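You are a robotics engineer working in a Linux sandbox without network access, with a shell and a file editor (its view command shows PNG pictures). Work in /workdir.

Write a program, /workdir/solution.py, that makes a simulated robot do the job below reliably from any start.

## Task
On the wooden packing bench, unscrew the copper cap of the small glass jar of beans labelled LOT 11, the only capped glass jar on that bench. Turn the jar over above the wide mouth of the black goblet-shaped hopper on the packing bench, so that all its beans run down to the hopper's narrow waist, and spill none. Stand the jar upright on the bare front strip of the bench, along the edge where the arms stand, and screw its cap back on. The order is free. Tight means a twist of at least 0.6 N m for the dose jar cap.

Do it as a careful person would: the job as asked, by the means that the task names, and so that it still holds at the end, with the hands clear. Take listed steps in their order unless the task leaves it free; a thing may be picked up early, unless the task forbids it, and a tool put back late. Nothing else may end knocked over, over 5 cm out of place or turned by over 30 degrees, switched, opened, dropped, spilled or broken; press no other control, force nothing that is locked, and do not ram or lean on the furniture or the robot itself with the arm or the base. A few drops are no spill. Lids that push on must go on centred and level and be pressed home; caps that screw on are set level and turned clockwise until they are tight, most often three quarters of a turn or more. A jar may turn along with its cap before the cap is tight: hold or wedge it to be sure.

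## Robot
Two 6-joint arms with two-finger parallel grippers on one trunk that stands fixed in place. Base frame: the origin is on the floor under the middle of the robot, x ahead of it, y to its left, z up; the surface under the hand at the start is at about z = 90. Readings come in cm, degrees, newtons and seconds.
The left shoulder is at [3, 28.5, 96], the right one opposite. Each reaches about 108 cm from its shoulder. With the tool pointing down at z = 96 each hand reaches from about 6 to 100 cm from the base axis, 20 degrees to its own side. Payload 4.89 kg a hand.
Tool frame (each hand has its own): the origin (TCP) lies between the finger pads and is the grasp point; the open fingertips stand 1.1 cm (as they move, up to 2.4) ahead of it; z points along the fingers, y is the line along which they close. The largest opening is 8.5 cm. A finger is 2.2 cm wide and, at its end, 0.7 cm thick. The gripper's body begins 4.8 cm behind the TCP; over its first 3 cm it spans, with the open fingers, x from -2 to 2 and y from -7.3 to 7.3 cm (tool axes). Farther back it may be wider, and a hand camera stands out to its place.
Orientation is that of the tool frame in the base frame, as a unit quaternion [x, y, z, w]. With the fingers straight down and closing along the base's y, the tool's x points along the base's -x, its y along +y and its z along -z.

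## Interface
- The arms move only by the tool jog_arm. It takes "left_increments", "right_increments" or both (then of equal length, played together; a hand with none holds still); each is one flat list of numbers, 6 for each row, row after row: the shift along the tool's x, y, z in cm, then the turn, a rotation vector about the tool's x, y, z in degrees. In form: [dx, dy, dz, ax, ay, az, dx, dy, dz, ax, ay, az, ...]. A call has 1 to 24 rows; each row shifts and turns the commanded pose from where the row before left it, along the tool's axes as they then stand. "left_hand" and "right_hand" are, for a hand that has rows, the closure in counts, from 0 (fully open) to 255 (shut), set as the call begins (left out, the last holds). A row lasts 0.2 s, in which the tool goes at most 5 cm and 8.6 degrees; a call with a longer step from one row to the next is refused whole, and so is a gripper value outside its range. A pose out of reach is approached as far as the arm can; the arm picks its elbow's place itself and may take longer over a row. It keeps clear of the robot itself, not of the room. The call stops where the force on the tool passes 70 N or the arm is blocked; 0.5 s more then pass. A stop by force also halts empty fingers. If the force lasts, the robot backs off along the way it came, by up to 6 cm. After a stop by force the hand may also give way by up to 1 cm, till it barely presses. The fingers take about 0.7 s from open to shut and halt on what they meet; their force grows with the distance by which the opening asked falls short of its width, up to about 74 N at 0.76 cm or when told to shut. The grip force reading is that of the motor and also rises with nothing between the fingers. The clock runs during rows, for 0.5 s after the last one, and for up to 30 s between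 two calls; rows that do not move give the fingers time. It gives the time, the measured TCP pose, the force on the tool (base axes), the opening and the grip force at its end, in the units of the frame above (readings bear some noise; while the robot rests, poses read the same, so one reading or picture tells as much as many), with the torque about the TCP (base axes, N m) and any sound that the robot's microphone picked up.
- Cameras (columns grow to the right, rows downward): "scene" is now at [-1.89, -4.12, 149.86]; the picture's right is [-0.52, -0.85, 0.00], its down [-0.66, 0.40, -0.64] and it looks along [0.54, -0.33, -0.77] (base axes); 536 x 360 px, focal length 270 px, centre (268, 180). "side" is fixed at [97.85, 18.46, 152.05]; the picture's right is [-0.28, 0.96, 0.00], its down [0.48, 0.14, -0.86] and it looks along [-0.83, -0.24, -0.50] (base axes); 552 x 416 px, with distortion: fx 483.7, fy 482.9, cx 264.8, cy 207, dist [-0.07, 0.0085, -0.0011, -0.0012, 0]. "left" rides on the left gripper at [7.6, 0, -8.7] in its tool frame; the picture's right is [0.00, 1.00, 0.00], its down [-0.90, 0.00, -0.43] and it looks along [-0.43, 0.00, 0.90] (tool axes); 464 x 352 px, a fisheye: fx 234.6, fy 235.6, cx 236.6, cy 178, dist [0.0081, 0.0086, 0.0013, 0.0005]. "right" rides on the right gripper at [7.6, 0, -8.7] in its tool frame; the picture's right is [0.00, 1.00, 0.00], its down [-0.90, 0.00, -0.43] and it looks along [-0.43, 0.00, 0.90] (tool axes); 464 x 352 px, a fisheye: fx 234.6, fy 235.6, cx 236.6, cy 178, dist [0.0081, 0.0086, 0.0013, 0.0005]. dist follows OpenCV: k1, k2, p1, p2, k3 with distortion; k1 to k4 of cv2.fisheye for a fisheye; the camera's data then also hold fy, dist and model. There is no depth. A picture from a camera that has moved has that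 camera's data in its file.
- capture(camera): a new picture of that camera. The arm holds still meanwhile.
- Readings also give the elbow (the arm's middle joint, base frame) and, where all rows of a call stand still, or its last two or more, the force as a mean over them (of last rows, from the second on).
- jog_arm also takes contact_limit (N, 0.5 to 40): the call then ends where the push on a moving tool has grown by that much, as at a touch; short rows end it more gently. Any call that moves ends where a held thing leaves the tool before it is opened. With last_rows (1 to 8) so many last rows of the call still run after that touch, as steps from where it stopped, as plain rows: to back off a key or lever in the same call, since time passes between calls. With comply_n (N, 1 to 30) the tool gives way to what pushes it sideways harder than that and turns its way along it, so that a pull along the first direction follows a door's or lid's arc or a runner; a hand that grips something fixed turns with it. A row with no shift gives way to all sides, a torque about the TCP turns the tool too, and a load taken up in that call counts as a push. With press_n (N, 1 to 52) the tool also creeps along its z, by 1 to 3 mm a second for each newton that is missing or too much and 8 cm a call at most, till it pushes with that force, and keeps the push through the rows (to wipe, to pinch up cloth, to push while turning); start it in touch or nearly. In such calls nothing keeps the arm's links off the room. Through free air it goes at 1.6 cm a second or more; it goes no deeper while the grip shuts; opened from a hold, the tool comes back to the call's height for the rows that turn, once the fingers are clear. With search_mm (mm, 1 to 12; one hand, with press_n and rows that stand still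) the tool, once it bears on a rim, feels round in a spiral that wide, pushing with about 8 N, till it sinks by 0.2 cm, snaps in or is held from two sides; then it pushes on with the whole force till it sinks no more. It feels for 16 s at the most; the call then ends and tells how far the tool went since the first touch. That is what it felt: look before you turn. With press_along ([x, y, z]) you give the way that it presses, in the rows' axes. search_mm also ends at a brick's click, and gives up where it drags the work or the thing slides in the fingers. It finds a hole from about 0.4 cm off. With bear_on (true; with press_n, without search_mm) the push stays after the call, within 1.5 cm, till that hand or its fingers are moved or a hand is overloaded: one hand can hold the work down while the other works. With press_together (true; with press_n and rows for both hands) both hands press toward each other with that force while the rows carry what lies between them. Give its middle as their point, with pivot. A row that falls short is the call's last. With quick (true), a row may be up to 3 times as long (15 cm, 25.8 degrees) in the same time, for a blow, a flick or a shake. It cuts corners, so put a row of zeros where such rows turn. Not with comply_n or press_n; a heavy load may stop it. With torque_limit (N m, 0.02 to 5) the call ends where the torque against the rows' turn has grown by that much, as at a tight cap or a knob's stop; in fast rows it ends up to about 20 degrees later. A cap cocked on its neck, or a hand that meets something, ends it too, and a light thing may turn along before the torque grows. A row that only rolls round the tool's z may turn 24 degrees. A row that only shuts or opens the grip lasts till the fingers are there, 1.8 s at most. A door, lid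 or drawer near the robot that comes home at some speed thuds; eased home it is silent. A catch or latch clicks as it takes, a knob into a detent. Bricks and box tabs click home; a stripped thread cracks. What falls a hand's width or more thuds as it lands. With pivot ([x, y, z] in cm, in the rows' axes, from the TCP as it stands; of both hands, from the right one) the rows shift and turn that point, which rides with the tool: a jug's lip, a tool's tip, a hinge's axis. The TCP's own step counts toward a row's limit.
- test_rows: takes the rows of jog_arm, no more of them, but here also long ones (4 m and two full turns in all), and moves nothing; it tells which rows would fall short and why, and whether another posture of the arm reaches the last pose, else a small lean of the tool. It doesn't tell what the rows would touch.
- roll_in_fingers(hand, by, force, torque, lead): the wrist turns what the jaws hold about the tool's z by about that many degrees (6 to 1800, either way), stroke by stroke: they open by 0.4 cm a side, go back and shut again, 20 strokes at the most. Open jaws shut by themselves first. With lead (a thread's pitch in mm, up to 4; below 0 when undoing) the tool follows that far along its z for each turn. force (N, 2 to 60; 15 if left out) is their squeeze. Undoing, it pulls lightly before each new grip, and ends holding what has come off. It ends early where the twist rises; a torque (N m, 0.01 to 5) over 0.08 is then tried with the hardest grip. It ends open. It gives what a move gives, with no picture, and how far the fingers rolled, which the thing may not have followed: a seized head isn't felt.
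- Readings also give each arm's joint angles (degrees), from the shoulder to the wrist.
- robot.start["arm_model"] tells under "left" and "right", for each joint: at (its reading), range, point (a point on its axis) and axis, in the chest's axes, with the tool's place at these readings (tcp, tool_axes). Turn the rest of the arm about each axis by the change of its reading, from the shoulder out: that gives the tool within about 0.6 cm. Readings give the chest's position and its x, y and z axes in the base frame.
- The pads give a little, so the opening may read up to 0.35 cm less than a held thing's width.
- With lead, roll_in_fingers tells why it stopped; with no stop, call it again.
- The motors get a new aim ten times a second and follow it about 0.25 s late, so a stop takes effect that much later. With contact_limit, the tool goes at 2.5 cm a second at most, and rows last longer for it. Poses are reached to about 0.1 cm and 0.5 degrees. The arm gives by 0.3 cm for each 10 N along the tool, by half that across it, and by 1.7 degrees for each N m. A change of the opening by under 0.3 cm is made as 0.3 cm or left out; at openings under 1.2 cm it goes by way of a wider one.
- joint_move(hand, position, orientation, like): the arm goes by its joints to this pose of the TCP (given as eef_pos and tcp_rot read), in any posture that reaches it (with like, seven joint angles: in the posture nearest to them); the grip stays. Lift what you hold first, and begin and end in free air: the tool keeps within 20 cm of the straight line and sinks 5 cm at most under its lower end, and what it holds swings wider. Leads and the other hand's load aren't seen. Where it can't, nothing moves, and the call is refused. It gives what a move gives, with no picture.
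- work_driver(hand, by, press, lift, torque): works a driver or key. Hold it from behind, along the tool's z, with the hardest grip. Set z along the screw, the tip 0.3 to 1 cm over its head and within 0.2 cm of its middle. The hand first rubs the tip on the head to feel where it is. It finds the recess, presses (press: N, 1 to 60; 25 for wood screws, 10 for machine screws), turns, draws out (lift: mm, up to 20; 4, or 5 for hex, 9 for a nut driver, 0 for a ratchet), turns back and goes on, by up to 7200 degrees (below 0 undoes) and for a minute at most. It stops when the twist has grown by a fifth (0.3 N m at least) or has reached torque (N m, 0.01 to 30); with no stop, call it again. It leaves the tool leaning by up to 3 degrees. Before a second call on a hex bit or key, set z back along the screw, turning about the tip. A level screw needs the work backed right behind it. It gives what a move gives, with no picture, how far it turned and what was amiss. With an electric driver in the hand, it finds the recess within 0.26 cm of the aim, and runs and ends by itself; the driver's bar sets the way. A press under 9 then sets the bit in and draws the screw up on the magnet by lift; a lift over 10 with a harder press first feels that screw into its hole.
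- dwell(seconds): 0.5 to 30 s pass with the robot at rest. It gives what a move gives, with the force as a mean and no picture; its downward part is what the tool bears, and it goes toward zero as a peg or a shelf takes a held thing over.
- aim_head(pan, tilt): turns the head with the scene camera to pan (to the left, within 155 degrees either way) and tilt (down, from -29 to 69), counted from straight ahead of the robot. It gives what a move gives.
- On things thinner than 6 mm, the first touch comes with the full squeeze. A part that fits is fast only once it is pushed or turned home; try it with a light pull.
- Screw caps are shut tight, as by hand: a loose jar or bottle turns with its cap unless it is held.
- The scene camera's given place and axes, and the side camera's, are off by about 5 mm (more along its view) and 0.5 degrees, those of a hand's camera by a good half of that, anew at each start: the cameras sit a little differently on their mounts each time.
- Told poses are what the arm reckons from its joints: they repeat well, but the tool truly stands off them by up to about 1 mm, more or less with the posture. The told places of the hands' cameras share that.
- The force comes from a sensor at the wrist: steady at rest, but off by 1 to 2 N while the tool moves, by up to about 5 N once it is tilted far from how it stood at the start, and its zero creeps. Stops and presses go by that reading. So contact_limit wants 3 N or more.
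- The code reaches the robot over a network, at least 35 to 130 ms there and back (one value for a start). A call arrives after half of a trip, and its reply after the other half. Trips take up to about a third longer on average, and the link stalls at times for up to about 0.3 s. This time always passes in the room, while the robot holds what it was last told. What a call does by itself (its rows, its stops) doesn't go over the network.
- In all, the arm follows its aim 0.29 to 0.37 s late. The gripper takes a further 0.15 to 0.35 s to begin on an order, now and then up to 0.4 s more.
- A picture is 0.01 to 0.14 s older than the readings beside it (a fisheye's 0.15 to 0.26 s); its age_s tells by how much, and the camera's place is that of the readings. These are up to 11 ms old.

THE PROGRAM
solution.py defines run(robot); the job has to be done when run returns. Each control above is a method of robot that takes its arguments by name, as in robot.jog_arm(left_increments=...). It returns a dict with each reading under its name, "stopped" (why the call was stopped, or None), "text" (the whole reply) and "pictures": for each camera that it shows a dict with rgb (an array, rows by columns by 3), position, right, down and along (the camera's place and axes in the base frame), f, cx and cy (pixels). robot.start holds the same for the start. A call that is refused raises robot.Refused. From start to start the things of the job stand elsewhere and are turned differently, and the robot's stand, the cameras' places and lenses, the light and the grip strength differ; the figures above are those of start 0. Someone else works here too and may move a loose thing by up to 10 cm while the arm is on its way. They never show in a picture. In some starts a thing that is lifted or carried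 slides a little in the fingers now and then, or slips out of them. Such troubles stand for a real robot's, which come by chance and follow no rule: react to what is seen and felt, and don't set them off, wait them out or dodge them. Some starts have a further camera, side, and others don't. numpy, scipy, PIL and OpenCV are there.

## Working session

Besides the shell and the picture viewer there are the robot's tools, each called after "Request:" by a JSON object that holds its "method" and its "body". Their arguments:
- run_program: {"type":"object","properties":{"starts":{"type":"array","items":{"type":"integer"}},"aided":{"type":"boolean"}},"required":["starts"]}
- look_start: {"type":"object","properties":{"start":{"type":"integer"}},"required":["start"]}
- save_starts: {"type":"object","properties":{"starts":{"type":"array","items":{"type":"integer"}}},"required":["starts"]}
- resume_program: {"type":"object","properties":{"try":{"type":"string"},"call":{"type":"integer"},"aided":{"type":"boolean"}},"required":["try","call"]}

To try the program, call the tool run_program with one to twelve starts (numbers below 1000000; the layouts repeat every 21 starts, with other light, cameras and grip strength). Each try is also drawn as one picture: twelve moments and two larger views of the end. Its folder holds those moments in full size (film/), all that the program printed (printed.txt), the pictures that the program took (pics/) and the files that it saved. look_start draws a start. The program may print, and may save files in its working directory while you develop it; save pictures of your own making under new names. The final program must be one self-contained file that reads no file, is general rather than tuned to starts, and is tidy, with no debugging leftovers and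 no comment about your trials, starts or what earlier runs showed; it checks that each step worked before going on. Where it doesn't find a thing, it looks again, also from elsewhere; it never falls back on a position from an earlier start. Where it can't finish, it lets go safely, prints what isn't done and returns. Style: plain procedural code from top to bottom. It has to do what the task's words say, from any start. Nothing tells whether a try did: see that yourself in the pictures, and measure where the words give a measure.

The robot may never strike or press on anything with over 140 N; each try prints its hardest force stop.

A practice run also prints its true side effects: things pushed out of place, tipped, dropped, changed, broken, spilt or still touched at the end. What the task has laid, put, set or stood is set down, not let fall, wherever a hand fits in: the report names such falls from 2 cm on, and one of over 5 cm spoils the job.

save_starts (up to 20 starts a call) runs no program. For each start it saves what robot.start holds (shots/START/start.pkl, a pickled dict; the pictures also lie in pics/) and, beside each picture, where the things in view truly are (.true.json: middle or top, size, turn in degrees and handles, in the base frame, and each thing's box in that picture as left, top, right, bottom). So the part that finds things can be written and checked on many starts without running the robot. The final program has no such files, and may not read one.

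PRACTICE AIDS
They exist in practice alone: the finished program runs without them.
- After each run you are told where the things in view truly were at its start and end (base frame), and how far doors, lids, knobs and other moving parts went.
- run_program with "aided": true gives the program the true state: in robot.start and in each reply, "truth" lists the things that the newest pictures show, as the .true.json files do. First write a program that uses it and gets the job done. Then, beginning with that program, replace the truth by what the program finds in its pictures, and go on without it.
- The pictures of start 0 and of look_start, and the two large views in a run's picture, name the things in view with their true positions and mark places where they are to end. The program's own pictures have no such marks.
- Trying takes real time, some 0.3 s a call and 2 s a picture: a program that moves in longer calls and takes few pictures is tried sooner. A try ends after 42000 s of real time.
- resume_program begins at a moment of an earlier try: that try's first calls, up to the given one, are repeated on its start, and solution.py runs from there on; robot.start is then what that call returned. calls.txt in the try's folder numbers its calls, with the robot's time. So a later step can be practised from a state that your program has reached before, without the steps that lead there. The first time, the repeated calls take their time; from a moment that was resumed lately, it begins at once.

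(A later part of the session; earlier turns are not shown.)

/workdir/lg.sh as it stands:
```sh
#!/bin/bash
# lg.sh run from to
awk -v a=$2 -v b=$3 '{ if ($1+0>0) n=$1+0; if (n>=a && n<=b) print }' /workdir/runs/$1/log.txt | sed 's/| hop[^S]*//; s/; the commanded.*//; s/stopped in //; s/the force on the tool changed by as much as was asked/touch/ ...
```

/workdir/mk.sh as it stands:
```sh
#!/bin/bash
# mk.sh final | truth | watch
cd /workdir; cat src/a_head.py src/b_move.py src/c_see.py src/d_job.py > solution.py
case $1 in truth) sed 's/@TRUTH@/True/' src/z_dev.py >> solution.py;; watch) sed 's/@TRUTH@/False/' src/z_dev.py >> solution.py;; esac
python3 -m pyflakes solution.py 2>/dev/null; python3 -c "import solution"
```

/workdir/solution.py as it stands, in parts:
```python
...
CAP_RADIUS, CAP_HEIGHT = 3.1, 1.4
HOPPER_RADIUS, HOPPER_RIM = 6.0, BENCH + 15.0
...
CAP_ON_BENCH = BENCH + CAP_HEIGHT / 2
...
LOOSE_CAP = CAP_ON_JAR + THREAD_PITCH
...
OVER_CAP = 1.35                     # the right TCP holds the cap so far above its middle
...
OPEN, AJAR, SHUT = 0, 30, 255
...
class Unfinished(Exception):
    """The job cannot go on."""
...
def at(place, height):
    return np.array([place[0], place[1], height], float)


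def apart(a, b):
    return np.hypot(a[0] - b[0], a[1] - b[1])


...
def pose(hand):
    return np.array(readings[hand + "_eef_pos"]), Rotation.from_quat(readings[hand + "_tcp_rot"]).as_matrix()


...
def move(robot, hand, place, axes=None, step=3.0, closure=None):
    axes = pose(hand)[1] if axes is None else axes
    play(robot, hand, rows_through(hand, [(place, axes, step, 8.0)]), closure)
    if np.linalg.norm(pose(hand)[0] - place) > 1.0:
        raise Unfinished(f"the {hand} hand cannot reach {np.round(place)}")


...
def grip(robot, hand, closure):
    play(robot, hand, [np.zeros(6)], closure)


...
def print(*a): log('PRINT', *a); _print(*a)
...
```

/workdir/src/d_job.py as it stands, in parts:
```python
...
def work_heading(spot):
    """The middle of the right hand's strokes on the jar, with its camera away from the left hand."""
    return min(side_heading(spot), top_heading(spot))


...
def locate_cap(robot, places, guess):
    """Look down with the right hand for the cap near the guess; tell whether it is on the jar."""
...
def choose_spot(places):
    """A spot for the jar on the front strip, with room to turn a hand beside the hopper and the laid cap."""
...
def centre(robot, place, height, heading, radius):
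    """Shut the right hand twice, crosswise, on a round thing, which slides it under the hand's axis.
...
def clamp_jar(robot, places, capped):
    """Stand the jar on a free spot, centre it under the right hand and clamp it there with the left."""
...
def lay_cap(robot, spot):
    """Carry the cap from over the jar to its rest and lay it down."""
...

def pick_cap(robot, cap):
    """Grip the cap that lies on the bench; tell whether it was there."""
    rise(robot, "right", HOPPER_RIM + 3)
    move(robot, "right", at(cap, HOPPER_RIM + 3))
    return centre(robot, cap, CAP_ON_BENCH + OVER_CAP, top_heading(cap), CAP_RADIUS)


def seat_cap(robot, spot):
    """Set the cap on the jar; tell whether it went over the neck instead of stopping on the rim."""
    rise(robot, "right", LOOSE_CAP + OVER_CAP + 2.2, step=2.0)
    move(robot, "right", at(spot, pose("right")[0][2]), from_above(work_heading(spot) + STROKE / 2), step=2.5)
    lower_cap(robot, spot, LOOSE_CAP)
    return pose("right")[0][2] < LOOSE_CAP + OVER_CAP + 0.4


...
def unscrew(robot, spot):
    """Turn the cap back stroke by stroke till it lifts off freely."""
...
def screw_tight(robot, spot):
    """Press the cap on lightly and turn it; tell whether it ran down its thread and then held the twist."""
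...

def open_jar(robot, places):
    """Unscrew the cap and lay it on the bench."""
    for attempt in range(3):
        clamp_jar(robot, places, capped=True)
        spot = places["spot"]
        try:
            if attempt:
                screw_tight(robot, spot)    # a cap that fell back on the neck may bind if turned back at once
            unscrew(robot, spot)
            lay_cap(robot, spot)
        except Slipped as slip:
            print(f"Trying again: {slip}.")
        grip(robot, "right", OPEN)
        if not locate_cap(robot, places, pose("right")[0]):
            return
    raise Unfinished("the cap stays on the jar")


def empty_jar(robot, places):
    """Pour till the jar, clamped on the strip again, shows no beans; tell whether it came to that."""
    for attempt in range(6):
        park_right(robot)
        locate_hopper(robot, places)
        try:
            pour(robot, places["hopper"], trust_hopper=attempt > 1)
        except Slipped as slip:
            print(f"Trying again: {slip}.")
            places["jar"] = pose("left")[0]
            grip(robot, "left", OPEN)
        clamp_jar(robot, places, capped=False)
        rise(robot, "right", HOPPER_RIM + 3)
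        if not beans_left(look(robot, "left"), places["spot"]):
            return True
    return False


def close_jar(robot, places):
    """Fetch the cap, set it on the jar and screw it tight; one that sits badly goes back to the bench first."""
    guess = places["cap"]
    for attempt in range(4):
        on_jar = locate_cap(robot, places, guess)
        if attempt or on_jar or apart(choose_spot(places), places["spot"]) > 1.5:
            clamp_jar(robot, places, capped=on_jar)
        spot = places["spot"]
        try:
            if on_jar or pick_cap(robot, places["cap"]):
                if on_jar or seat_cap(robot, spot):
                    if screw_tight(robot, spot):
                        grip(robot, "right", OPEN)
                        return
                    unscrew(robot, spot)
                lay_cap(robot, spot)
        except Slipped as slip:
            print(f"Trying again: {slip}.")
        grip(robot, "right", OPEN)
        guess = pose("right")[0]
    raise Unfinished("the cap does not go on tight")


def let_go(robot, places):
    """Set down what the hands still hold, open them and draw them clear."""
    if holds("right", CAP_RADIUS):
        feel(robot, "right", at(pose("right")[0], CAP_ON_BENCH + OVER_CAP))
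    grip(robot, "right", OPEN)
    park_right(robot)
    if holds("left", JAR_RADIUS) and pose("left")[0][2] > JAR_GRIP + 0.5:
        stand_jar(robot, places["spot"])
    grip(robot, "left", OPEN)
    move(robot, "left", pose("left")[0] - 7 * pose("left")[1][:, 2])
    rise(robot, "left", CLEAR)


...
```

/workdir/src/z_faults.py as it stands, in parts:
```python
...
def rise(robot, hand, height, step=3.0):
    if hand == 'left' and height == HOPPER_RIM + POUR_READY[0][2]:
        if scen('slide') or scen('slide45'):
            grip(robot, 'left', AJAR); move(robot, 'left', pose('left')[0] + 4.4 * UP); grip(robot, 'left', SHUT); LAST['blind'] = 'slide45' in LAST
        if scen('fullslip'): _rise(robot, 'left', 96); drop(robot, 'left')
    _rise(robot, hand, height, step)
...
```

```bash
cd /workdir && ./lg.sh 023_start116 48 200 | cut -c1-250
```

```text
48 t97.6 twist<unscrew<open_jar r [39.88  8.03 98.84] F [-1.5, -2.7, 0.6] Tz -0.02  | jar [39.9, 8.0, 93.8] y86.0 t0 rel [ 0.32 -0.01 -0.07] w5.12 | cap [39.9, 8.1, 97.5] y87.0 t0 rel [ 0.05 -0.06  1.34] w6.24 
49 t99.6 feel<unscrew<open_jar r [ 39.92   8.08 100.6 ] F [0.7, 0.4, -0.2] Tz -0.03  | jar [39.8, 8.0, 93.8] y86.0 t0 rel [ 0.31 -0.04 -0.14] w5.12 | cap [40.0, 8.1, 99.2] y86.0 t0 rel [0.08 0.01 1.4 ] w6.24 
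PRINT FAULT lift
50 t101.0 grip<drop<lay_cap<open_jar r [ 39.93   8.08 100.6 ] F [0.4, 0.7, -0.1] Tz -0.04  | jar [39.8, 8.0, 93.8] y86.0 t0 rel [ 0.31 -0.03 -0.14] w5.12 | cap [40.3, 8.5, 97.6] y80.0 t2 rel [ 0.51 -0.25  3.  ] w8.48 
PRINT Trying again: forced.
51 t102.0 grip<open_jar r [ 39.93   8.08 100.6 ] F [0.3, 0.5, 0.2] Tz -0.04  | jar [39.8, 8.0, 93.8] y86.0 t0 rel [ 0.31 -0.03 -0.14] w5.12 | cap [40.3, 8.5, 97.5] y80.0 t4 rel [ 0.51 -0.25  3.1 ] w8.48 
52 t103.4 move<rise<rise<locate_cap<open_jar r [ 39.89   8.05 108.06] F [-0.4, 0.0, 0.2] Tz -0.03  | jar [39.8, 8.0, 93.8] y86.0 t0 rel [ 0.31 -0.03 -0.14] w5.12 | cap [40.3, 8.5, 97.6] y80.0 t3 w8.48 
53 t104.6 move<locate_cap<open_jar r [ 40.01   8.12 107.94] F [-0.3, -0.3, 0.4] Tz -0.01  | jar [39.8, 8.0, 93.8] y86.0 t0 rel [ 0.31 -0.03 -0.14] w5.12 | cap [40.3, 8.5, 97.6] y80.0 t4 w8.48 
  SEE 6 locate_cap find_cap None err None score 0.38
  SEE 7 locate_cap find_cap [40.32  8.73 97.5 ] err [0.02 0.33] score 0.80
55 t106.5 move<rise<rise<park_right<clamp_jar<open_jar r [ 39.98   8.03 122.04] F [0.7, 0.5, 0.4] Tz -0.02  | jar [39.8, 8.0, 93.8] y86.0 t0 rel [ 0.31 -0.04 -0.14] w5.12 | cap [40.3, 8.5, 97.6] y79.0 t5 w8.48 
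56 t110.1 move<park_right<clamp_jar<open_jar r [ 35.82 -52.01 121.87] F [0.2, 0.0, 1.0] Tz -0.02  | jar [39.8, 7.9, 93.8] y86.0 t0 rel [ 0.32  0.06 -0.12] w5.12 | cap [40.3, 8.5, 97.6] y80.0 t4 w8.48 
57 t111.3 move<rise<rise<stand_jar<clamp_jar<open_jar l [39.82  7.97 95.34] F [-0.6, -1.0, -2.0] Tz 0.17  | jar [39.8, 8.0, 95.6] y86.0 t0 rel [ 0.24 -0.02 -0.11] w5.12 | cap [40.3, 8.5, 99.5] y80.0 t5 w8.48 
58 t112.3 move<stand_jar<clamp_jar<open_jar l [39.9   8.02 95.37] F [-0.5, -1.5, -2.2] Tz 0.24  | jar [39.9, 8.0, 95.7] y86.0 t0 rel [ 0.32  0.02 -0.09] w5.12 | cap [40.3, 8.6, 99.5] y80.0 t4 w8.48 
59 t114.9 feel<stand_jar<clamp_jar<open_jar l [39.89  8.06 93.47] F [-0.2, -1.6, -0.6] Tz 0.23  | jar [39.9, 8.0, 93.8] y86.0 t0 rel [ 0.33  0.05 -0.06] w5.12 | cap [40.3, 8.6, 97.6] y80.0 t3 w8.48 STOP row 10 (left hand): touch
60 t116.5 grip<stand_jar<clamp_jar<open_jar l [39.89  8.06 93.47] F [-0.5, -1.3, -0.8] Tz 0.23  | jar [40.6, 8.6, 93.8] y166.0 t0 rel [ 0.45 -0.77  0.34] w7.49 | cap [42.8, 11.1, 98.3] y95.0 t16 w8.48 
61 t117.5 move<stand_jar<clamp_jar<open_jar l [39.87  7.95 93.4 ] F [-0.3, -1.2, -0.4] Tz 0.26  | jar [40.2, 9.1, 93.8] y157.0 t0 rel [ 0.35 -1.19 -0.24] w7.49 | cap [42.8, 11.2, 98.3] y85.0 t16 w8.48 
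62 t120.0 grip<stand_jar<clamp_jar<open_jar l [39.86  7.95 93.42] F [-1.2, -0.7, -0.7] Tz 0.21  | jar [39.8, 8.0, 93.8] y157.0 t0 rel [ 0.34 -0.02 -0.18] w5.12 | cap [42.4, 10.2, 98.3] y85.0 t19 w8.48 
63 t123.8 move<clamp_jar<open_jar r [ 39.87   8.06 113.93] F [0.3, -0.5, 0.9] Tz -0.02  | jar [39.8, 8.0, 93.8] y157.0 t0 rel [ 0.34 -0.   -0.17] w5.12 | cap [42.4, 10.2, 98.3] y85.0 t21 w8.48 
64 t125.2 grip<clamp_jar<open_jar l [39.86  7.97 93.42] F [-0.3, -1.1, -0.9] Tz 0.18  | jar [39.8, 8.7, 93.8] y152.0 t0 rel [ 0.27 -0.65 -0.43] w7.49 | cap [42.6, 10.6, 98.3] y79.0 t21 w8.48 
65 t127.2 move<centre<clamp_jar<open_jar r [ 39.9    8.01 101.52] F [0.4, 0.8, 0.5] Tz 0.01  | jar [39.9, 9.2, 93.8] y131.0 t0 rel [ 0.24 -1.14 -0.53] w7.49 | cap [43.3, 10.0, 98.4] y59.0 t22 rel [ 3.89 -0.51  3.14] w8.48 
66 t129.4 feel<centre<clamp_jar<open_jar r [39.92  7.94 98.36] F [0.5, 0.4, 0.8] Tz 0.0  | jar [39.9, 9.3, 93.8] y122.0 t0 rel [ 0.23 -1.24 -0.55] w7.49 | cap [43.3, 9.6, 98.4] y51.0 t23 rel [ 3.76 -0.22 -0.03] w8.48 
67 t131.9 grip<centre<clamp_jar<open_jar r [39.9   7.96 98.4 ] F [0.3, 0.4, 1.2] Tz 0.0  | jar [40.6, 8.4, 93.8] y129.0 t2 rel [ 0.52 -0.67  0.39] w7.49 | cap [44.1, 8.9, 98.5] y55.0 t25 rel [ 4.24  0.76 -0.1 ] w5.18 
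68 t133.5 grip<clamp_jar<open_jar r [39.9   7.96 98.41] F [0.5, 0.6, 0.9] Tz -0.01  | jar [40.7, 8.8, 93.8] y129.0 t0 rel [ 0.5  -1.08  0.34] w7.49 | cap [44.1, 9.6, 98.4] y57.0 t24 rel [4.51 0.12 0.01] w8.51 
69 t135.5 move<rise<rise<park_right<clamp_jar<open_jar r [ 39.77   7.98 121.99] F [0.4, 0.2, 0.4] Tz -0.02  | jar [40.6, 8.9, 93.8] y125.0 t0 rel [ 0.47 -1.14  0.21] w7.49 | cap [44.0, 9.5, 98.4] y53.0 t24 w8.51 
70 t139.3 move<park_right<clamp_jar<open_jar r [ 35.97 -51.95 121.94] F [0.2, -0.3, -0.1] Tz -0.02  | jar [40.5, 9.0, 93.8] y121.0 t0 rel [ 0.42 -1.21  0.06] w7.49 | cap [44.0, 9.4, 98.5] y50.0 t25 w8.51 
71 t140.7 grip<take_jar<clamp_jar<open_jar l [39.87  7.96 93.43] F [-0.4, -1.2, -0.8] Tz 0.22  | jar [40.9, 9.3, 93.8] y114.0 t0 rel [ 0.48 -1.63  0.32] w8.48 | cap [44.4, 9.2, 98.5] y42.0 t25 w8.51 
72 t142.7 move<rise<rise<take_jar<clamp_jar<open_jar l [ 39.86   8.   109.98] F [-0.5, -1.0, -0.7] Tz 0.18  | jar [42.0, 10.0, 93.8] y115.0 t0 w8.48 | cap [45.6, 10.0, 98.5] y43.0 t25 w8.51 
73 t144.3 move<take_jar<clamp_jar<open_jar l [ 30.6   11.74 110.1 ] F [-0.9, -0.9, -0.9] Tz 0.17  | jar [42.6, 10.8, 93.8] y106.0 t0 w8.48 | cap [46.2, 10.4, 98.5] y35.0 t25 w8.51 
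  SEE 8 take_jar find_capped_jar [47.9  10.71 97.1 ] err [ 5.2  -0.19] score 0.48
75 t146.2 move<take_jar<clamp_jar<open_jar l [ 40.6   12.94 110.27] F [-0.7, -1.5, -1.0] Tz 0.27  | jar [43.6, 11.7, 93.8] y83.0 t0 w8.48 | cap [46.7, 9.9, 98.5] y12.0 t26 w8.51 
76 t152.9 feel<take_jar<clamp_jar<open_jar l [40.53 12.87 95.8 ] F [-0.7, -1.1, -0.4] Tz 0.21  | jar [48.1, 12.8, 93.8] y60.0 t0 rel [ 0.22 -2.09  7.54] w8.48 | cap [50.3, 9.9, 98.5] y-11.0 t27 w8.51 
  SEE 9 take_jar find_capped_jar None err None score 0.23
78 t154.0 grip<take_jar<clamp_jar<open_jar l [40.55 12.88 95.78] F [-1.0, -1.1, -0.4] Tz 0.22  | jar [48.9, 12.8, 93.8] y63.0 t0 w8.48 | cap [51.2, 9.9, 98.6] y-9.0 t27 w8.51 
79 t156.0 move<rise<rise<take_jar<clamp_jar<open_jar l [ 40.55  12.86 112.02] F [-1.0, -0.9, -1.2] Tz 0.21  | jar [50.3, 12.9, 93.8] y60.0 t0 w8.48 | cap [52.6, 9.9, 98.6] y-13.0 t27 w8.51 
80 t157.8 move<take_jar<clamp_jar<open_jar l [ 36.4   14.24 112.05] F [-0.2, -0.9, -0.5] Tz 0.15  | jar [51.4, 12.8, 93.8] y55.0 t0 w8.48 | cap [53.4, 9.7, 98.6] y-17.0 t28 w8.51 
  SEE 10 take_jar find_capped_jar [55.57  9.29 97.1 ] err [ 4.07 -3.51] score 0.56
82 t160.0 move<take_jar<clamp_jar<open_jar l [ 48.18  11.08 110.27] F [-0.7, -1.0, -0.4] Tz 0.21  | jar [53.0, 13.1, 93.8] y63.0 t0 w8.48 | cap [55.5, 10.3, 98.6] y-8.0 t28 w8.51 
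83 t166.7 feel<take_jar<clamp_jar<open_jar l [48.16 11.1  95.79] F [-0.8, -1.3, -0.8] Tz 0.25  | jar [57.6, 13.8, 93.8] y71.0 t0 w8.48 | cap [60.5, 11.3, 98.7] y-1.0 t29 w8.51 
  SEE 11 take_jar find_capped_jar None err None score 0.02
85 t167.8 grip<take_jar<clamp_jar<open_jar l [48.16 11.1  95.79] F [-1.0, -1.4, -0.7] Tz 0.28  | jar [58.4, 13.9, 93.7] y66.0 t0 w8.48 | cap [61.0, 11.2, 98.7] y-6.0 t29 w8.51 
86 t170.2 move<rise<rise<take_jar<clamp_jar<open_jar l [ 48.13  11.1  117.99] F [-0.9, -1.4, -0.8] Tz 0.27  | jar [59.9, 14.5, 93.8] y66.0 t0 w8.48 | cap [62.6, 11.8, 98.7] y-5.0 t29 w8.51 
87 t171.6 move<take_jar<clamp_jar<open_jar l [ 51.16  16.49 118.03] F [-0.6, -1.1, -0.4] Tz 0.17  | jar [60.8, 14.6, 93.8] y71.0 t0 w8.48 | cap [63.7, 12.1, 98.7] y-2.0 t29 w8.51 
  SEE 12 take_jar find_capped_jar None err None score 0.39
89 t172.9 grip<take_jar<clamp_jar<open_jar l [ 51.19  16.5  118.04] F [-1.1, -1.3, -0.6] Tz 0.22  | jar [61.5, 14.8, 93.8] y75.0 t0 w8.48 | cap [64.6, 12.5, 98.7] y4.0 t30 w8.51 
90 t174.7 move<take_jar<clamp_jar<open_jar l [ 50.22   4.35 117.97] F [-0.8, -1.1, -0.3] Tz 0.19  | jar [62.7, 15.5, 93.8] y83.0 t0 w8.48 | cap [66.1, 13.6, 98.7] y10.0 t30 w8.51 
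  SEE 13 take_jar find_capped_jar [67.48 14.62 97.1 ] err [ 4.78 -0.98] score 0.62
92 t176.9 move<take_jar<clamp_jar<open_jar l [ 59.92  15.12 110.32] F [-0.9, -1.1, -0.8] Tz 0.21  | jar [64.0, 16.3, 93.8] y98.0 t0 w8.48 | cap [67.8, 15.5, 98.7] y27.0 t30 w8.51 
93 t183.6 feel<take_jar<clamp_jar<open_jar l [59.83 15.05 95.82] F [-0.6, -1.5, -0.8] Tz 0.28  | jar [63.3, 23.0, 93.7] y178.0 t0 w8.48 | cap [64.8, 26.6, 98.7] y106.0 t29 w8.51 
  SEE 14 take_jar find_capped_jar None err None score 0.05
95 t184.7 grip<take_jar<clamp_jar<open_jar l [59.83 15.05 95.82] F [-0.6, -1.3, -0.8] Tz 0.25  | jar [62.7, 23.5, 93.8] y179.0 t0 w8.48 | cap [64.1, 27.0, 98.7] y108.0 t29 w8.51 
96 t186.9 move<rise<rise<take_jar<clamp_jar<open_jar l [ 59.84  15.03 113.98] F [-0.6, -1.2, -0.9] Tz 0.2  | jar [61.8, 24.6, 93.7] y-172.0 t0 w8.48 | cap [62.6, 28.3, 98.7] y118.0 t30 w8.51 
97 t188.3 move<take_jar<clamp_jar<open_jar l [ 57.5   15.33 113.98] F [-0.9, -1.3, -0.8] Tz 0.22  | jar [61.7, 24.7, 93.8] y-165.0 t0 w8.48 | cap [61.9, 28.4, 98.8] y129.0 t30 w8.51 
  SEE 15 take_jar find_capped_jar None err None score 0.39
PRINT Stopped early: the jar could not be found and gripped.
99 t189.6 grip<let_go r [ 36.   -51.96 121.97] F [-0.4, 0.4, 0.1] Tz 0.0  | jar [61.5, 24.9, 93.7] y-158.0 t0 w8.48 | cap [61.2, 28.6, 98.8] y136.0 t30 w8.51 
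100 t190.6 move<park_right<let_go r [ 36.02 -51.96 122.06] F [-0.2, 0.5, 0.0] Tz -0.02  | jar [61.3, 25.0, 93.7] y-154.0 t0 w8.48 | cap [60.8, 28.7, 98.8] y140.0 t30 w8.51 
101 t191.6 grip<let_go l [ 57.48  15.33 113.99] F [-0.9, -1.2, -0.8] Tz 0.19  | jar [61.1, 25.1, 93.7] y-149.0 t0 w8.48 | cap [60.3, 28.7, 98.8] y145.0 t29 w8.51 
102 t193.0 move<let_go l [ 51.83  15.82 117.96] F [-0.7, -0.6, -0.1] Tz 0.09  | jar [60.8, 25.2, 93.7] y-141.0 t0 w8.48 | cap [59.4, 28.7, 98.8] y153.0 t29 w8.51 
PRINT Not done: unscrew the cap, empty the jar, stand the jar on the strip, screw the cap on.
```

View /workdir/runs/023_start116/film.png

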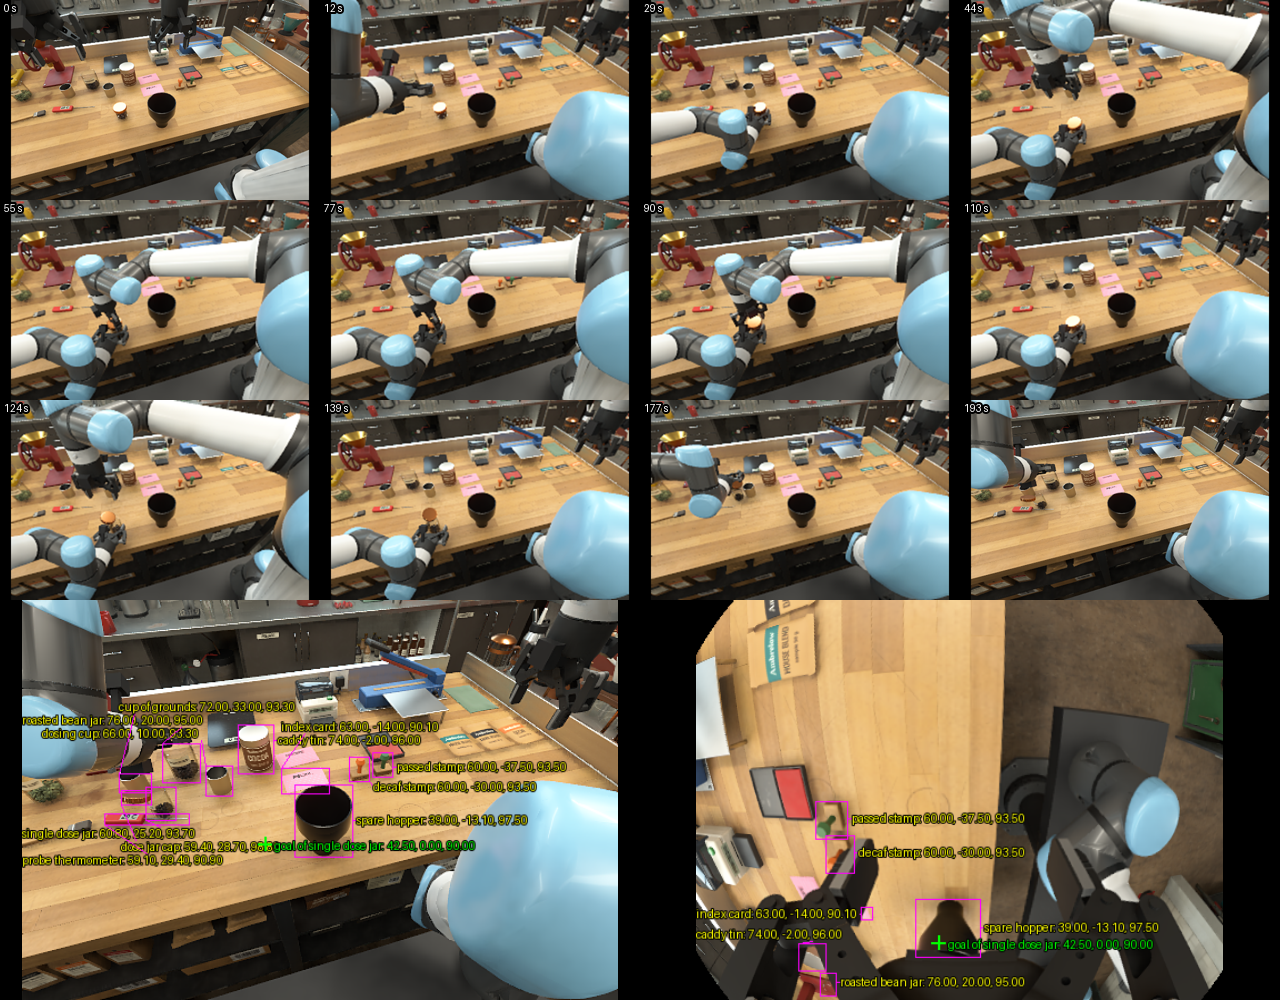

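```bash
cd /workdir && python3 - <<'EOF'
p='src/d_job.py'; s=open(p).read()
old=s[s.index('def pick_cap('):s.index('def seat_cap(')]
s=s.replace(old,'''def pick_cap(robot, place, height):
    """Grip the cap that lies on the bench or loose on the clamped jar; tell whether it was there."""
    rise(robot, "right", HOPPER_RIM + 3)
    move(robot, "right", at(place, HOPPER_RIM + 3))
    return centre(robot, place, height + OVER_CAP, work_heading(place), CAP_RADIUS)


''')
old=s[s.index('def open_jar('):s.index('def empty_jar(')]
s=s.replace(old,'''def open_jar(robot, places):
    """Unscrew the cap and lay it on the bench."""
    clamp_jar(robot, places, capped=True)
    spot = places["spot"]
    for attempt in range(3):
        try:
            if attempt and pick_cap(robot, spot, LOOSE_CAP):
                screw_tight(robot, spot)    # a cap that fell back on the neck may bind if turned back at once
            unscrew(robot, spot)
            lay_cap(robot, spot)
        except Slipped as slip:
            print(f"Trying again: {slip}.")
        grip(robot, "right", OPEN)
        if not locate_cap(robot, places, pose("right")[0]):
            return
    raise Unfinished("the cap stays on the jar")


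''')
old=s[s.index('def close_jar('):s.index('def let_go(')]
s=s.replace(old,'''def close_jar(robot, places):
    """Fetch the cap, set it on the jar and screw it tight; one that sits badly goes back to the bench first."""
    guess = places["cap"]
    for attempt in range(4):
        on_jar = locate_cap(robot, places, guess)
        if not on_jar and (attempt or apart(choose_spot(places), places["spot"]) > 1.5):
            clamp_jar(robot, places, capped=False)
        spot = places["spot"]
        cap, height = (spot, LOOSE_CAP) if on_jar else (places["cap"], CAP_ON_BENCH)
        try:
            if pick_cap(robot, cap, height):
                if on_jar or seat_cap(robot, spot):
                    if screw_tight(robot, spot):
                        grip(robot, "right", OPEN)
                        return
                    unscrew(robot, spot)
                lay_cap(robot, spot)
        except Slipped as slip:
            print(f"Trying again: {slip}.")
        grip(robot, "right", OPEN)
        guess = pose("right")[0]
    raise Unfinished("the cap does not go on tight")


''')
open(p,'w').write(s)
EOF
./mk.sh watch; cat src/z_faults.py >> solution.py; python3 -c "import solution"
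```

```text
(no output)
```

Request:
{"method": "run_program", "body": {"starts": [116,137,106,117], "aided": true}}

```text
start 116: the program ran to its end; ended at 358 s after 175 calls; force stops 0; side effects: none; picture: runs/024_start116/film.png
truly, at the start (base frame, cm): single dose jar middle [48.0, 5.0, 93.7], turned 90.0 degrees; spare hopper middle [39.0, -13.1, 97.5], turned 100.0 degrees; bench edge top [42.5, 0.0, 90.0], turned -90.0 degrees; dose jar cap middle [48.0, 5.0, 97.1], turned 90.0 degrees; decaf stamp middle [60.0, -30.0, 93.5], turned -90.0 degrees; index card middle [63.0, -14.0, 90.1], turned -87.0 degrees; passed stamp middle [60.0, -37.5, 93.5], turned -90.0 degrees
truly, at the end (base frame, cm): single dose jar middle [39.9, 7.9, 93.7], turned 86.0 degrees; spare hopper middle [39.0, -13.1, 97.5], turned 100.0 degrees; bench edge top [42.5, 0.0, 90.0], turned -90.0 degrees; dose jar cap middle [39.9, 7.9, 97.1], turned -20.0 degrees; dosing cup middle [66.0, 10.0, 93.3], turned -90.0 degrees; passed stamp middle [60.0, -37.5, 93.5], turned -90.0 degrees; probe thermometer middle [59.9, 29.3, 90.9], turned -100.0 degrees; decaf stamp middle [60.0, -30.0, 93.5], turned -90.0 degrees
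Trying again: forced.
Done.

start 137: the program ran to its end; ended at 342 s after 176 calls; force stops 0; side effects: none; picture: runs/024_start137/film.png
truly, at the start (base frame, cm): single dose jar middle [48.0, 5.0, 93.7], turned 90.0 degrees; spare hopper middle [39.0, -13.1, 97.5], turned 100.0 degrees; bench edge top [42.5, 0.0, 90.0], turned -90.0 degrees; dose jar cap middle [48.0, 5.0, 97.1], turned 90.0 degrees; decaf stamp middle [60.0, -30.0, 93.5], turned -90.0 degrees; index card middle [63.0, -14.0, 90.1], turned -87.0 degrees
truly, at the end (base frame, cm): single dose jar middle [39.9, 8.0, 93.7], turned 86.0 degrees; spare hopper middle [39.0, -13.1, 97.5], turned 100.0 degrees; bench edge top [42.5, 0.0, 90.0], turned -90.0 degrees; dose jar cap middle [39.9, 8.0, 97.1], turned -21.0 degrees; dosing cup middle [66.0, 10.0, 93.3], turned -90.0 degrees; passed stamp middle [60.0, -37.5, 93.5], turned -90.0 degrees; probe thermometer middle [59.9, 29.3, 90.9], turned -100.0 degrees; decaf stamp middle [60.0, -30.0, 93.5], turned -90.0 degrees
Trying again: forced.
Done.

start 106: the program ran to its end; ended at 356 s after 176 calls; force stops 0; side effects: none; picture: runs/024_start106/film.png
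truly, at the start (base frame, cm): single dose jar middle [43.0, 10.0, 93.7], turned 90.0 degrees; spare hopper middle [43.0, -13.2, 97.5], turned -99.0 degrees; bench edge top [37.5, 5.0, 90.0], turned -90.0 degrees; dose jar cap middle [43.0, 10.0, 97.1], turned 90.0 degrees; dosing cup middle [61.0, 15.0, 93.3], turned -90.0 degrees; decaf stamp middle [55.0, -25.0, 93.5], turned -90.0 degrees; index card middle [58.0, -9.0, 90.1], turned -87.0 degrees; probe thermometer middle [54.9, 34.3, 90.9], turned -100.0 degrees; roasted bean jar middle [71.0, 25.0, 95.0], turned -90.0 degrees; caddy tin middle [69.0, 3.0, 96.0], turned -90.0 degrees; passed stamp middle [55.0, -32.5, 93.5], turned -90.0 degrees; cup of grounds middle [67.0, 38.0, 93.3], turned -90.0 degrees
truly, at the end (base frame, cm): single dose jar middle [34.8, 8.0, 93.7], turned 86.0 degrees; spare hopper middle [43.0, -13.2, 97.5], turned -99.0 degrees; bench edge top [37.5, 5.0, 90.0], turned -90.0 degrees; dose jar cap middle [34.8, 8.0, 97.1], turned -16.0 degrees; dosing cup middle [61.0, 15.0, 93.3], turned -90.0 degrees; passed stamp middle [55.0, -32.5, 93.5], turned -90.0 degrees; sample pouch middle [62.0, -63.0, 90.6]; index card middle [58.0, -9.0, 90.1], turned -87.0 degrees; decaf stamp middle [55.0, -25.0, 93.5], turned -90.0 degrees; caddy tin middle [69.0, 3.0, 96.0], turned -90.0 degrees
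Trying again: forced.
Done.

start 117: the program ran to its end; ended at 353 s after 177 calls; force stops 0; side effects: none; picture: runs/024_start117/film.png
truly, at the start (base frame, cm): single dose jar middle [43.0, 5.0, 93.7], turned 90.0 degrees; spare hopper middle [44.0, -15.4, 97.5], turned -147.0 degrees; bench edge top [37.5, 0.0, 90.0], turned -90.0 degrees; dose jar cap middle [43.0, 5.0, 97.1], turned 90.0 degrees; dosing cup middle [61.0, 10.0, 93.3], turned -90.0 degrees; probe thermometer middle [54.9, 29.3, 90.9], turned -100.0 degrees; roasted bean jar middle [71.0, 20.0, 95.0], turned -90.0 degrees; cup of grounds middle [67.0, 33.0, 93.3], turned -90.0 degrees
truly, at the end (base frame, cm): single dose jar middle [35.1, 8.0, 93.7], turned 85.0 degrees; spare hopper middle [44.0, -15.4, 97.5], turned -147.0 degrees; bench edge top [37.5, 0.0, 90.0], turned -90.0 degrees; dose jar cap middle [35.1, 8.0, 97.1], turned -103.0 degrees; passed stamp middle [55.0, -37.5, 93.5], turned -90.0 degrees; dosing cup middle [61.0, 10.0, 93.3], turned -90.0 degrees; decaf stamp middle [55.0, -30.0, 93.5], turned -90.0 degrees; probe thermometer middle [54.9, 29.3, 90.9], turned -100.0 degrees; sample pouch middle [62.0, -68.0, 90.6]; ink pad middle [67.0, -42.0, 90.8], turned -90.0 degrees; index card middle [58.0, -14.0, 90.1], turned -87.0 degrees
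Trying again: the left hand lost what it held.
Trying again: forced.
Done.
```

```bash
cd /workdir && ls runs | tail -5 && ./lg.sh 024_start117 55 110 j | cut -c1-210 | head -70; ./mk.sh watch; tail -5 solution.py
```

```text
023_start118
024_start106
024_start116
024_start117
024_start137
55 t108.5 move<locate_cap<open_jar r [ 46.6    8.05 108.02] F [-0.5, 0.2, -0.8] Tz 0.0  | jar [35.2, 8.0, 93.8] y93.0 t0 rel [0.38 0.05 0.03] w5.26 
  SEE 6 locate_cap find_cap [46.46  7.7  90.7 ] err [-0.14 -0.4 ] score 0.69
57 t110.5 move<rise<rise<park_right<empty_jar r [ 46.65   8.09 121.98] F [0.3, 0.5, -0.7] Tz 0.02  | jar [35.2, 8.0, 93.8] y93.0 t0 rel [0.38 0.06 0.03] w5.26 
58 t114.1 move<park_right<empty_jar r [ 36.11 -52.   122.09] F [0.2, 0.0, -0.3] Tz 0.0  | jar [35.2, 8.0, 93.8] y93.0 t0 rel [0.38 0.06 0.03] w5.26 
59 t117.3 move<locate_hopper<empty_jar r [ 46.11 -19.97 127.8 ] F [-0.1, 0.2, -0.1] Tz 0.02  | jar [35.2, 8.0, 93.8] y93.0 t0 rel [0.38 0.06 0.03] w5.26 
  SEE 7 locate_hopper find_hopper [ 44.11 -15.03 105.  ] err [0.11 0.37] score 0.74
61 t121.3 move<park_right<locate_hopper<empty_jar r [ 35.87 -52.05 122.02] F [-0.7, 0.6, -0.8] Tz 0.02  | jar [35.2, 8.0, 93.8] y93.0 t0 rel [0.38 0.06 0.03] w5.26 
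  LEVEL -1.1
63 t123.6 move<rise<rise<pour<empty_jar l [ 35.03   8.12 107.63] F [-0.3, 1.7, 0.3] Tz -0.17  | jar [35.1, 8.1, 93.7] y85.0 t0 w0.36 STOP row 8 (left hand): the held thing left the tool
PRINT Trying again: the left hand lost what it held.
64 t125.4 grip<empty_jar l [ 35.03   8.11 107.67] F [-0.4, 1.2, 0.5] Tz -0.1  | jar [35.1, 8.1, 93.7] y85.0 t0 w8.53 
65 t126.4 move<park_right<clamp_jar<empty_jar r [ 36.   -51.99 122.02] F [0.0, -0.1, -0.4] Tz 0.02  | jar [35.1, 8.1, 93.7] y85.0 t0 w8.53 
66 t127.5 grip<take_jar<clamp_jar<empty_jar l [ 35.03   8.11 107.67] F [-0.2, 1.3, 0.5] Tz -0.13  | jar [35.1, 8.1, 93.7] y85.0 t0 w8.53 
67 t128.5 move<rise<rise<take_jar<clamp_jar<empty_jar l [ 35.05   8.11 109.95] F [-0.2, 1.4, 0.2] Tz -0.13  | jar [35.1, 8.1, 93.7] y85.0 t0 w8.53 
68 t130.1 move<take_jar<clamp_jar<empty_jar l [ 25.74  11.77 110.04] F [-0.4, 1.1, -0.1] Tz -0.12  | jar [35.1, 8.1, 93.7] y85.0 t0 w8.53 
  SEE 8 take_jar find_open_jar [36.22  7.79 90.  ] err [ 1.12 -0.31] score 0.81
70 t131.7 move<take_jar<clamp_jar<empty_jar l [ 29.06  10.71 110.31] F [-0.6, 1.2, 0.6] Tz -0.11  | jar [35.1, 8.1, 93.7] y85.0 t0 w8.53 
71 t138.4 feel<take_jar<clamp_jar<empty_jar l [29.27 10.57 95.72] F [-0.4, 1.4, 1.1] Tz -0.13  | jar [35.1, 8.1, 93.7] y85.0 t0 rel [-0.06  0.1   6.65] w8.53 
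  SEE 9 take_jar find_open_jar [35.29  8.11 90.  ] err [0.19 0.01] score 1.06
73 t139.6 move<take_jar<clamp_jar<empty_jar l [29.09 10.67 95.44] F [-0.2, 1.6, 0.7] Tz -0.17  | jar [35.1, 8.1, 93.7] y85.0 t0 rel [0.24 0.12 6.76] w8.53 
74 t141.4 move<take_jar<clamp_jar<empty_jar l [35.25  8.1  93.45] F [-0.3, 1.4, 0.5] Tz -0.14  | jar [35.1, 8.1, 93.7] y85.0 t0 rel [ 0.2   0.06 -0.21] w8.53 
75 t143.9 grip<take_jar<clamp_jar<empty_jar l [35.25  8.11 93.47] F [-0.5, 1.5, 0.5] Tz -0.15  | jar [35.2, 8.2, 93.8] y86.0 t0 rel [ 0.29 -0.07 -0.17] w5.11 
76 t145.1 move<rise<rise<stand_jar<clamp_jar<empty_jar l [35.24  8.13 95.34] F [-0.3, 1.0, -1.0] Tz -0.08  | jar [35.1, 8.2, 95.6] y86.0 t0 rel [ 0.2  -0.01 -0.23] w5.11 
77 t146.1 move<stand_jar<clamp_jar<empty_jar l [35.17  7.91 95.35] F [-0.4, 1.2, -0.4] Tz -0.11  | jar [35.1, 8.0, 95.6] y86.0 t0 rel [ 0.21 -0.06 -0.17] w5.11 
78 t148.8 feel<stand_jar<clamp_jar<empty_jar l [35.1   7.93 93.46] F [0.1, 1.1, 1.1] Tz -0.14  | jar [35.0, 8.0, 93.8] y86.0 t0 rel [ 0.29 -0.03 -0.21] w5.11 STOP row 10 (left hand): touch
79 t150.4 grip<stand_jar<clamp_jar<empty_jar l [35.1   7.93 93.46] F [0.1, 1.4, 1.0] Tz -0.16  | jar [35.0, 8.0, 93.7] y86.0 t0 rel [ 0.19 -0.03 -0.18] w7.52 
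80 t151.4 move<stand_jar<clamp_jar<empty_jar l [35.15  8.02 93.35] F [-0.2, 1.3, 1.0] Tz -0.13  | jar [35.0, 8.0, 93.7] y86.0 t0 rel [ 0.3   0.07 -0.23] w7.52 
81 t153.7 grip<stand_jar<clamp_jar<empty_jar l [35.14  8.03 93.37] F [-0.2, 1.6, 0.7] Tz -0.14  | jar [35.1, 8.1, 93.8] y87.0 t0 rel [ 0.39 -0.05 -0.19] w5.11 
82 t157.4 move<clamp_jar<empty_jar r [ 35.18   8.   114.05] F [0.3, 0.1, 0.2] Tz 0.0  | jar [35.1, 8.1, 93.8] y87.0 t0 rel [ 0.39 -0.04 -0.18] w5.11 
83 t158.8 grip<clamp_jar<empty_jar l [35.14  8.04 93.37] F [0.0, 1.3, 0.6] Tz -0.15  | jar [35.1, 8.1, 93.7] y87.0 t0 rel [ 0.3  -0.04 -0.15] w7.52 
84 t160.9 move<centre<clamp_jar<empty_jar r [ 35.15   8.09 100.84] F [0.5, 0.4, -0.3] Tz 0.02  | jar [35.1, 8.1, 93.7] y87.0 t0 rel [ 0.3  -0.04 -0.15] w7.52 
85 t163.1 feel<centre<clamp_jar<empty_jar r [35.12  7.98 97.77] F [0.0, 0.3, -0.2] Tz 0.05  | jar [35.1, 8.1, 93.7] y87.0 t0 rel [ 0.3  -0.04 -0.15] w7.52 
86 t165.4 grip<centre<clamp_jar<empty_jar r [35.12  7.98 97.79] F [0.3, 0.7, 0.0] Tz 0.04  | jar [35.1, 8.0, 93.8] y87.0 t0 rel [ 0.4   0.05 -0.15] w7.52 
87 t166.8 grip<centre<clamp_jar<empty_jar r [35.12  7.98 97.79] F [0.4, 0.7, 0.0] Tz 0.04  | jar [35.1, 8.0, 93.7] y88.0 t0 rel [ 0.31  0.05 -0.12] w7.52 
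88 t169.4 roll_right<centre<clamp_jar<empty_jar r [35.12  7.96 97.81] F [0.9, -0.4, 0.2] Tz 0.01  | jar [35.1, 8.0, 93.7] y88.0 t0 rel [ 0.31  0.05 -0.12] w7.52 
89 t171.7 grip<centre<clamp_jar<empty_jar r [35.12  7.97 97.82] F [0.7, 0.1, 0.0] Tz 0.0  | jar [35.1, 8.0, 93.8] y87.0 t0 rel [ 0.4   0.05 -0.15] w7.52 
90 t173.3 grip<clamp_jar<empty_jar r [35.12  7.97 97.82] F [0.8, -0.2, 0.3] Tz 0.01  | jar [35.1, 8.0, 93.7] y87.0 t0 rel [ 0.31  0.05 -0.12] w7.52 
91 t175.8 grip<clamp_jar<empty_jar l [35.13  8.04 93.38] F [-0.1, 1.4, 0.8] Tz -0.16  | jar [35.2, 8.1, 93.8] y87.0 t0 rel [ 0.41 -0.08 -0.08] w5.11 
92 t177.4 move<rise<rise<empty_jar r [ 35.12   7.96 107.99] F [0.4, 0.1, -0.8] Tz -0.01  | jar [35.1, 8.0, 93.8] y87.0 t0 rel [ 0.4   0.04 -0.13] w5.11 
  SEE 10 empty_jar beans_left True err None score 1.06
94 t179.2 move<rise<rise<park_right<empty_jar r [ 35.24   8.02 121.93] F [0.0, 0.0, -0.2] Tz -0.01  | jar [35.1, 8.0, 93.8] y87.0 t0 rel [ 0.4   0.04 -0.13] w5.11 
95 t182.8 move<park_right<empty_jar r [ 36.14 -51.97 122.07] F [0.2, 0.9, 0.0] Tz 0.02  | jar [35.2, 8.0, 93.8] y87.0 t0 rel [ 0.43  0.01 -0.05] w5.11 
96 t186.0 move<locate_hopper<empty_jar r [ 45.98 -19.98 127.71] F [-0.3, 0.8, -0.6] Tz 0.02  | jar [35.2, 8.1, 93.8] y87.0 t0 rel [ 0.42 -0.07 -0.08] w5.11 
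  SEE 11 locate_hopper find_hopper [ 44.2  -15.11 105.  ] err [0.2  0.29] score 0.74
98 t189.8 move<park_right<locate_hopper<empty_jar r [ 35.88 -51.87 122.01] F [-0.1, -0.2, -0.1] Tz 0.03  | jar [35.1, 8.1, 93.8] y87.0 t0 rel [ 0.39 -0.05 -0.16] w5.11 
  LEVEL -1.4
100 t193.0 move<rise<rise<pour<empty_jar l [ 35.15   8.07 114.96] F [-0.5, 1.4, -0.6] Tz -0.16  | jar [34.9, 8.2, 114.9] y87.0 t2 rel [-0.14 -0.03 -0.25] w5.11 
  LEVEL -2.3
102 t197.9 pour<empty_jar l [ 41.02 -19.43 112.51] F [-0.4, 0.9, -0.2] Tz -0.07  | jar [40.7, -19.3, 112.6] y98.0 t42 rel [-0.1   0.02 -0.34] w5.11 
  SEE 12 pour find_hopper [ 43.71 -15.71 105.  ] err [-0.29 -0.31] score 0.40
  LEVEL -2.3
104 t203.8 pour<empty_jar l [ 41.78 -20.49 110.76] F [-0.9, 1.3, -0.6] Tz -0.07  | jar [41.5, -20.4, 110.9] y162.0 t89 rel [-0.1  -0.   -0.31] w5.11 
105 t209.4 pour<empty_jar l [ 44.74 -17.44 113.98] F [-0.6, 0.3, -0.3] Tz 0.01  | jar [44.5, -17.3, 114.1] y-146.0 t145 rel [-0.07 -0.01 -0.29] w5.11 
106 t210.8 pour<empty_jar l [ 44.21 -17.03 115.45] F [0.0, 0.1, 0.6] Tz 0.02  | jar [43.9, -16.8, 115.5] y-144.0 t154 rel [-0.05  0.02 -0.39] w5.11 
107 t212.4 pour<empty_jar r [ 35.89 -51.87 122.01] F [0.4, 0.5, -0.3] Tz 0.03  | jar [43.9, -16.8, 115.5] y-144.0 t154 rel [-0.05  0.01 -0.39] w5.11 
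108 t217.6 pour<empty_jar l [ 42.68 -16.99 115.1 ] F [-1.0, 0.5, -0.2] Tz 0.03  | jar [42.4, -16.8, 115.1] y72.0 t2 rel [-0.1   0.01 -0.32] w5.11 
109 t218.6 move<park_right<clamp_jar<empty_jar r [ 36.06 -52.03 122.  ] F [0.4, 0.0, -0.2] Tz 0.02  | jar [42.4, -16.8, 115.0] y72.0 t2 rel [-0.18  0.   -0.32] w5.11 
110 t221.6 move<stand_jar<clamp_jar<empty_jar l [ 35.21   8.02 115.06] F [-0.3, 1.3, -0.3] Tz -0.16  | jar [34.4, 8.3, 114.6] y86.0 t5 rel [-0.69  0.04 -0.69] w5.08 
_run = run
def run(robot):
    learn(robot.start)
    try: _run(Spy(robot))
    except Exception as e: log(traceback.format_exc()); _print('EXC', repr(e))
```

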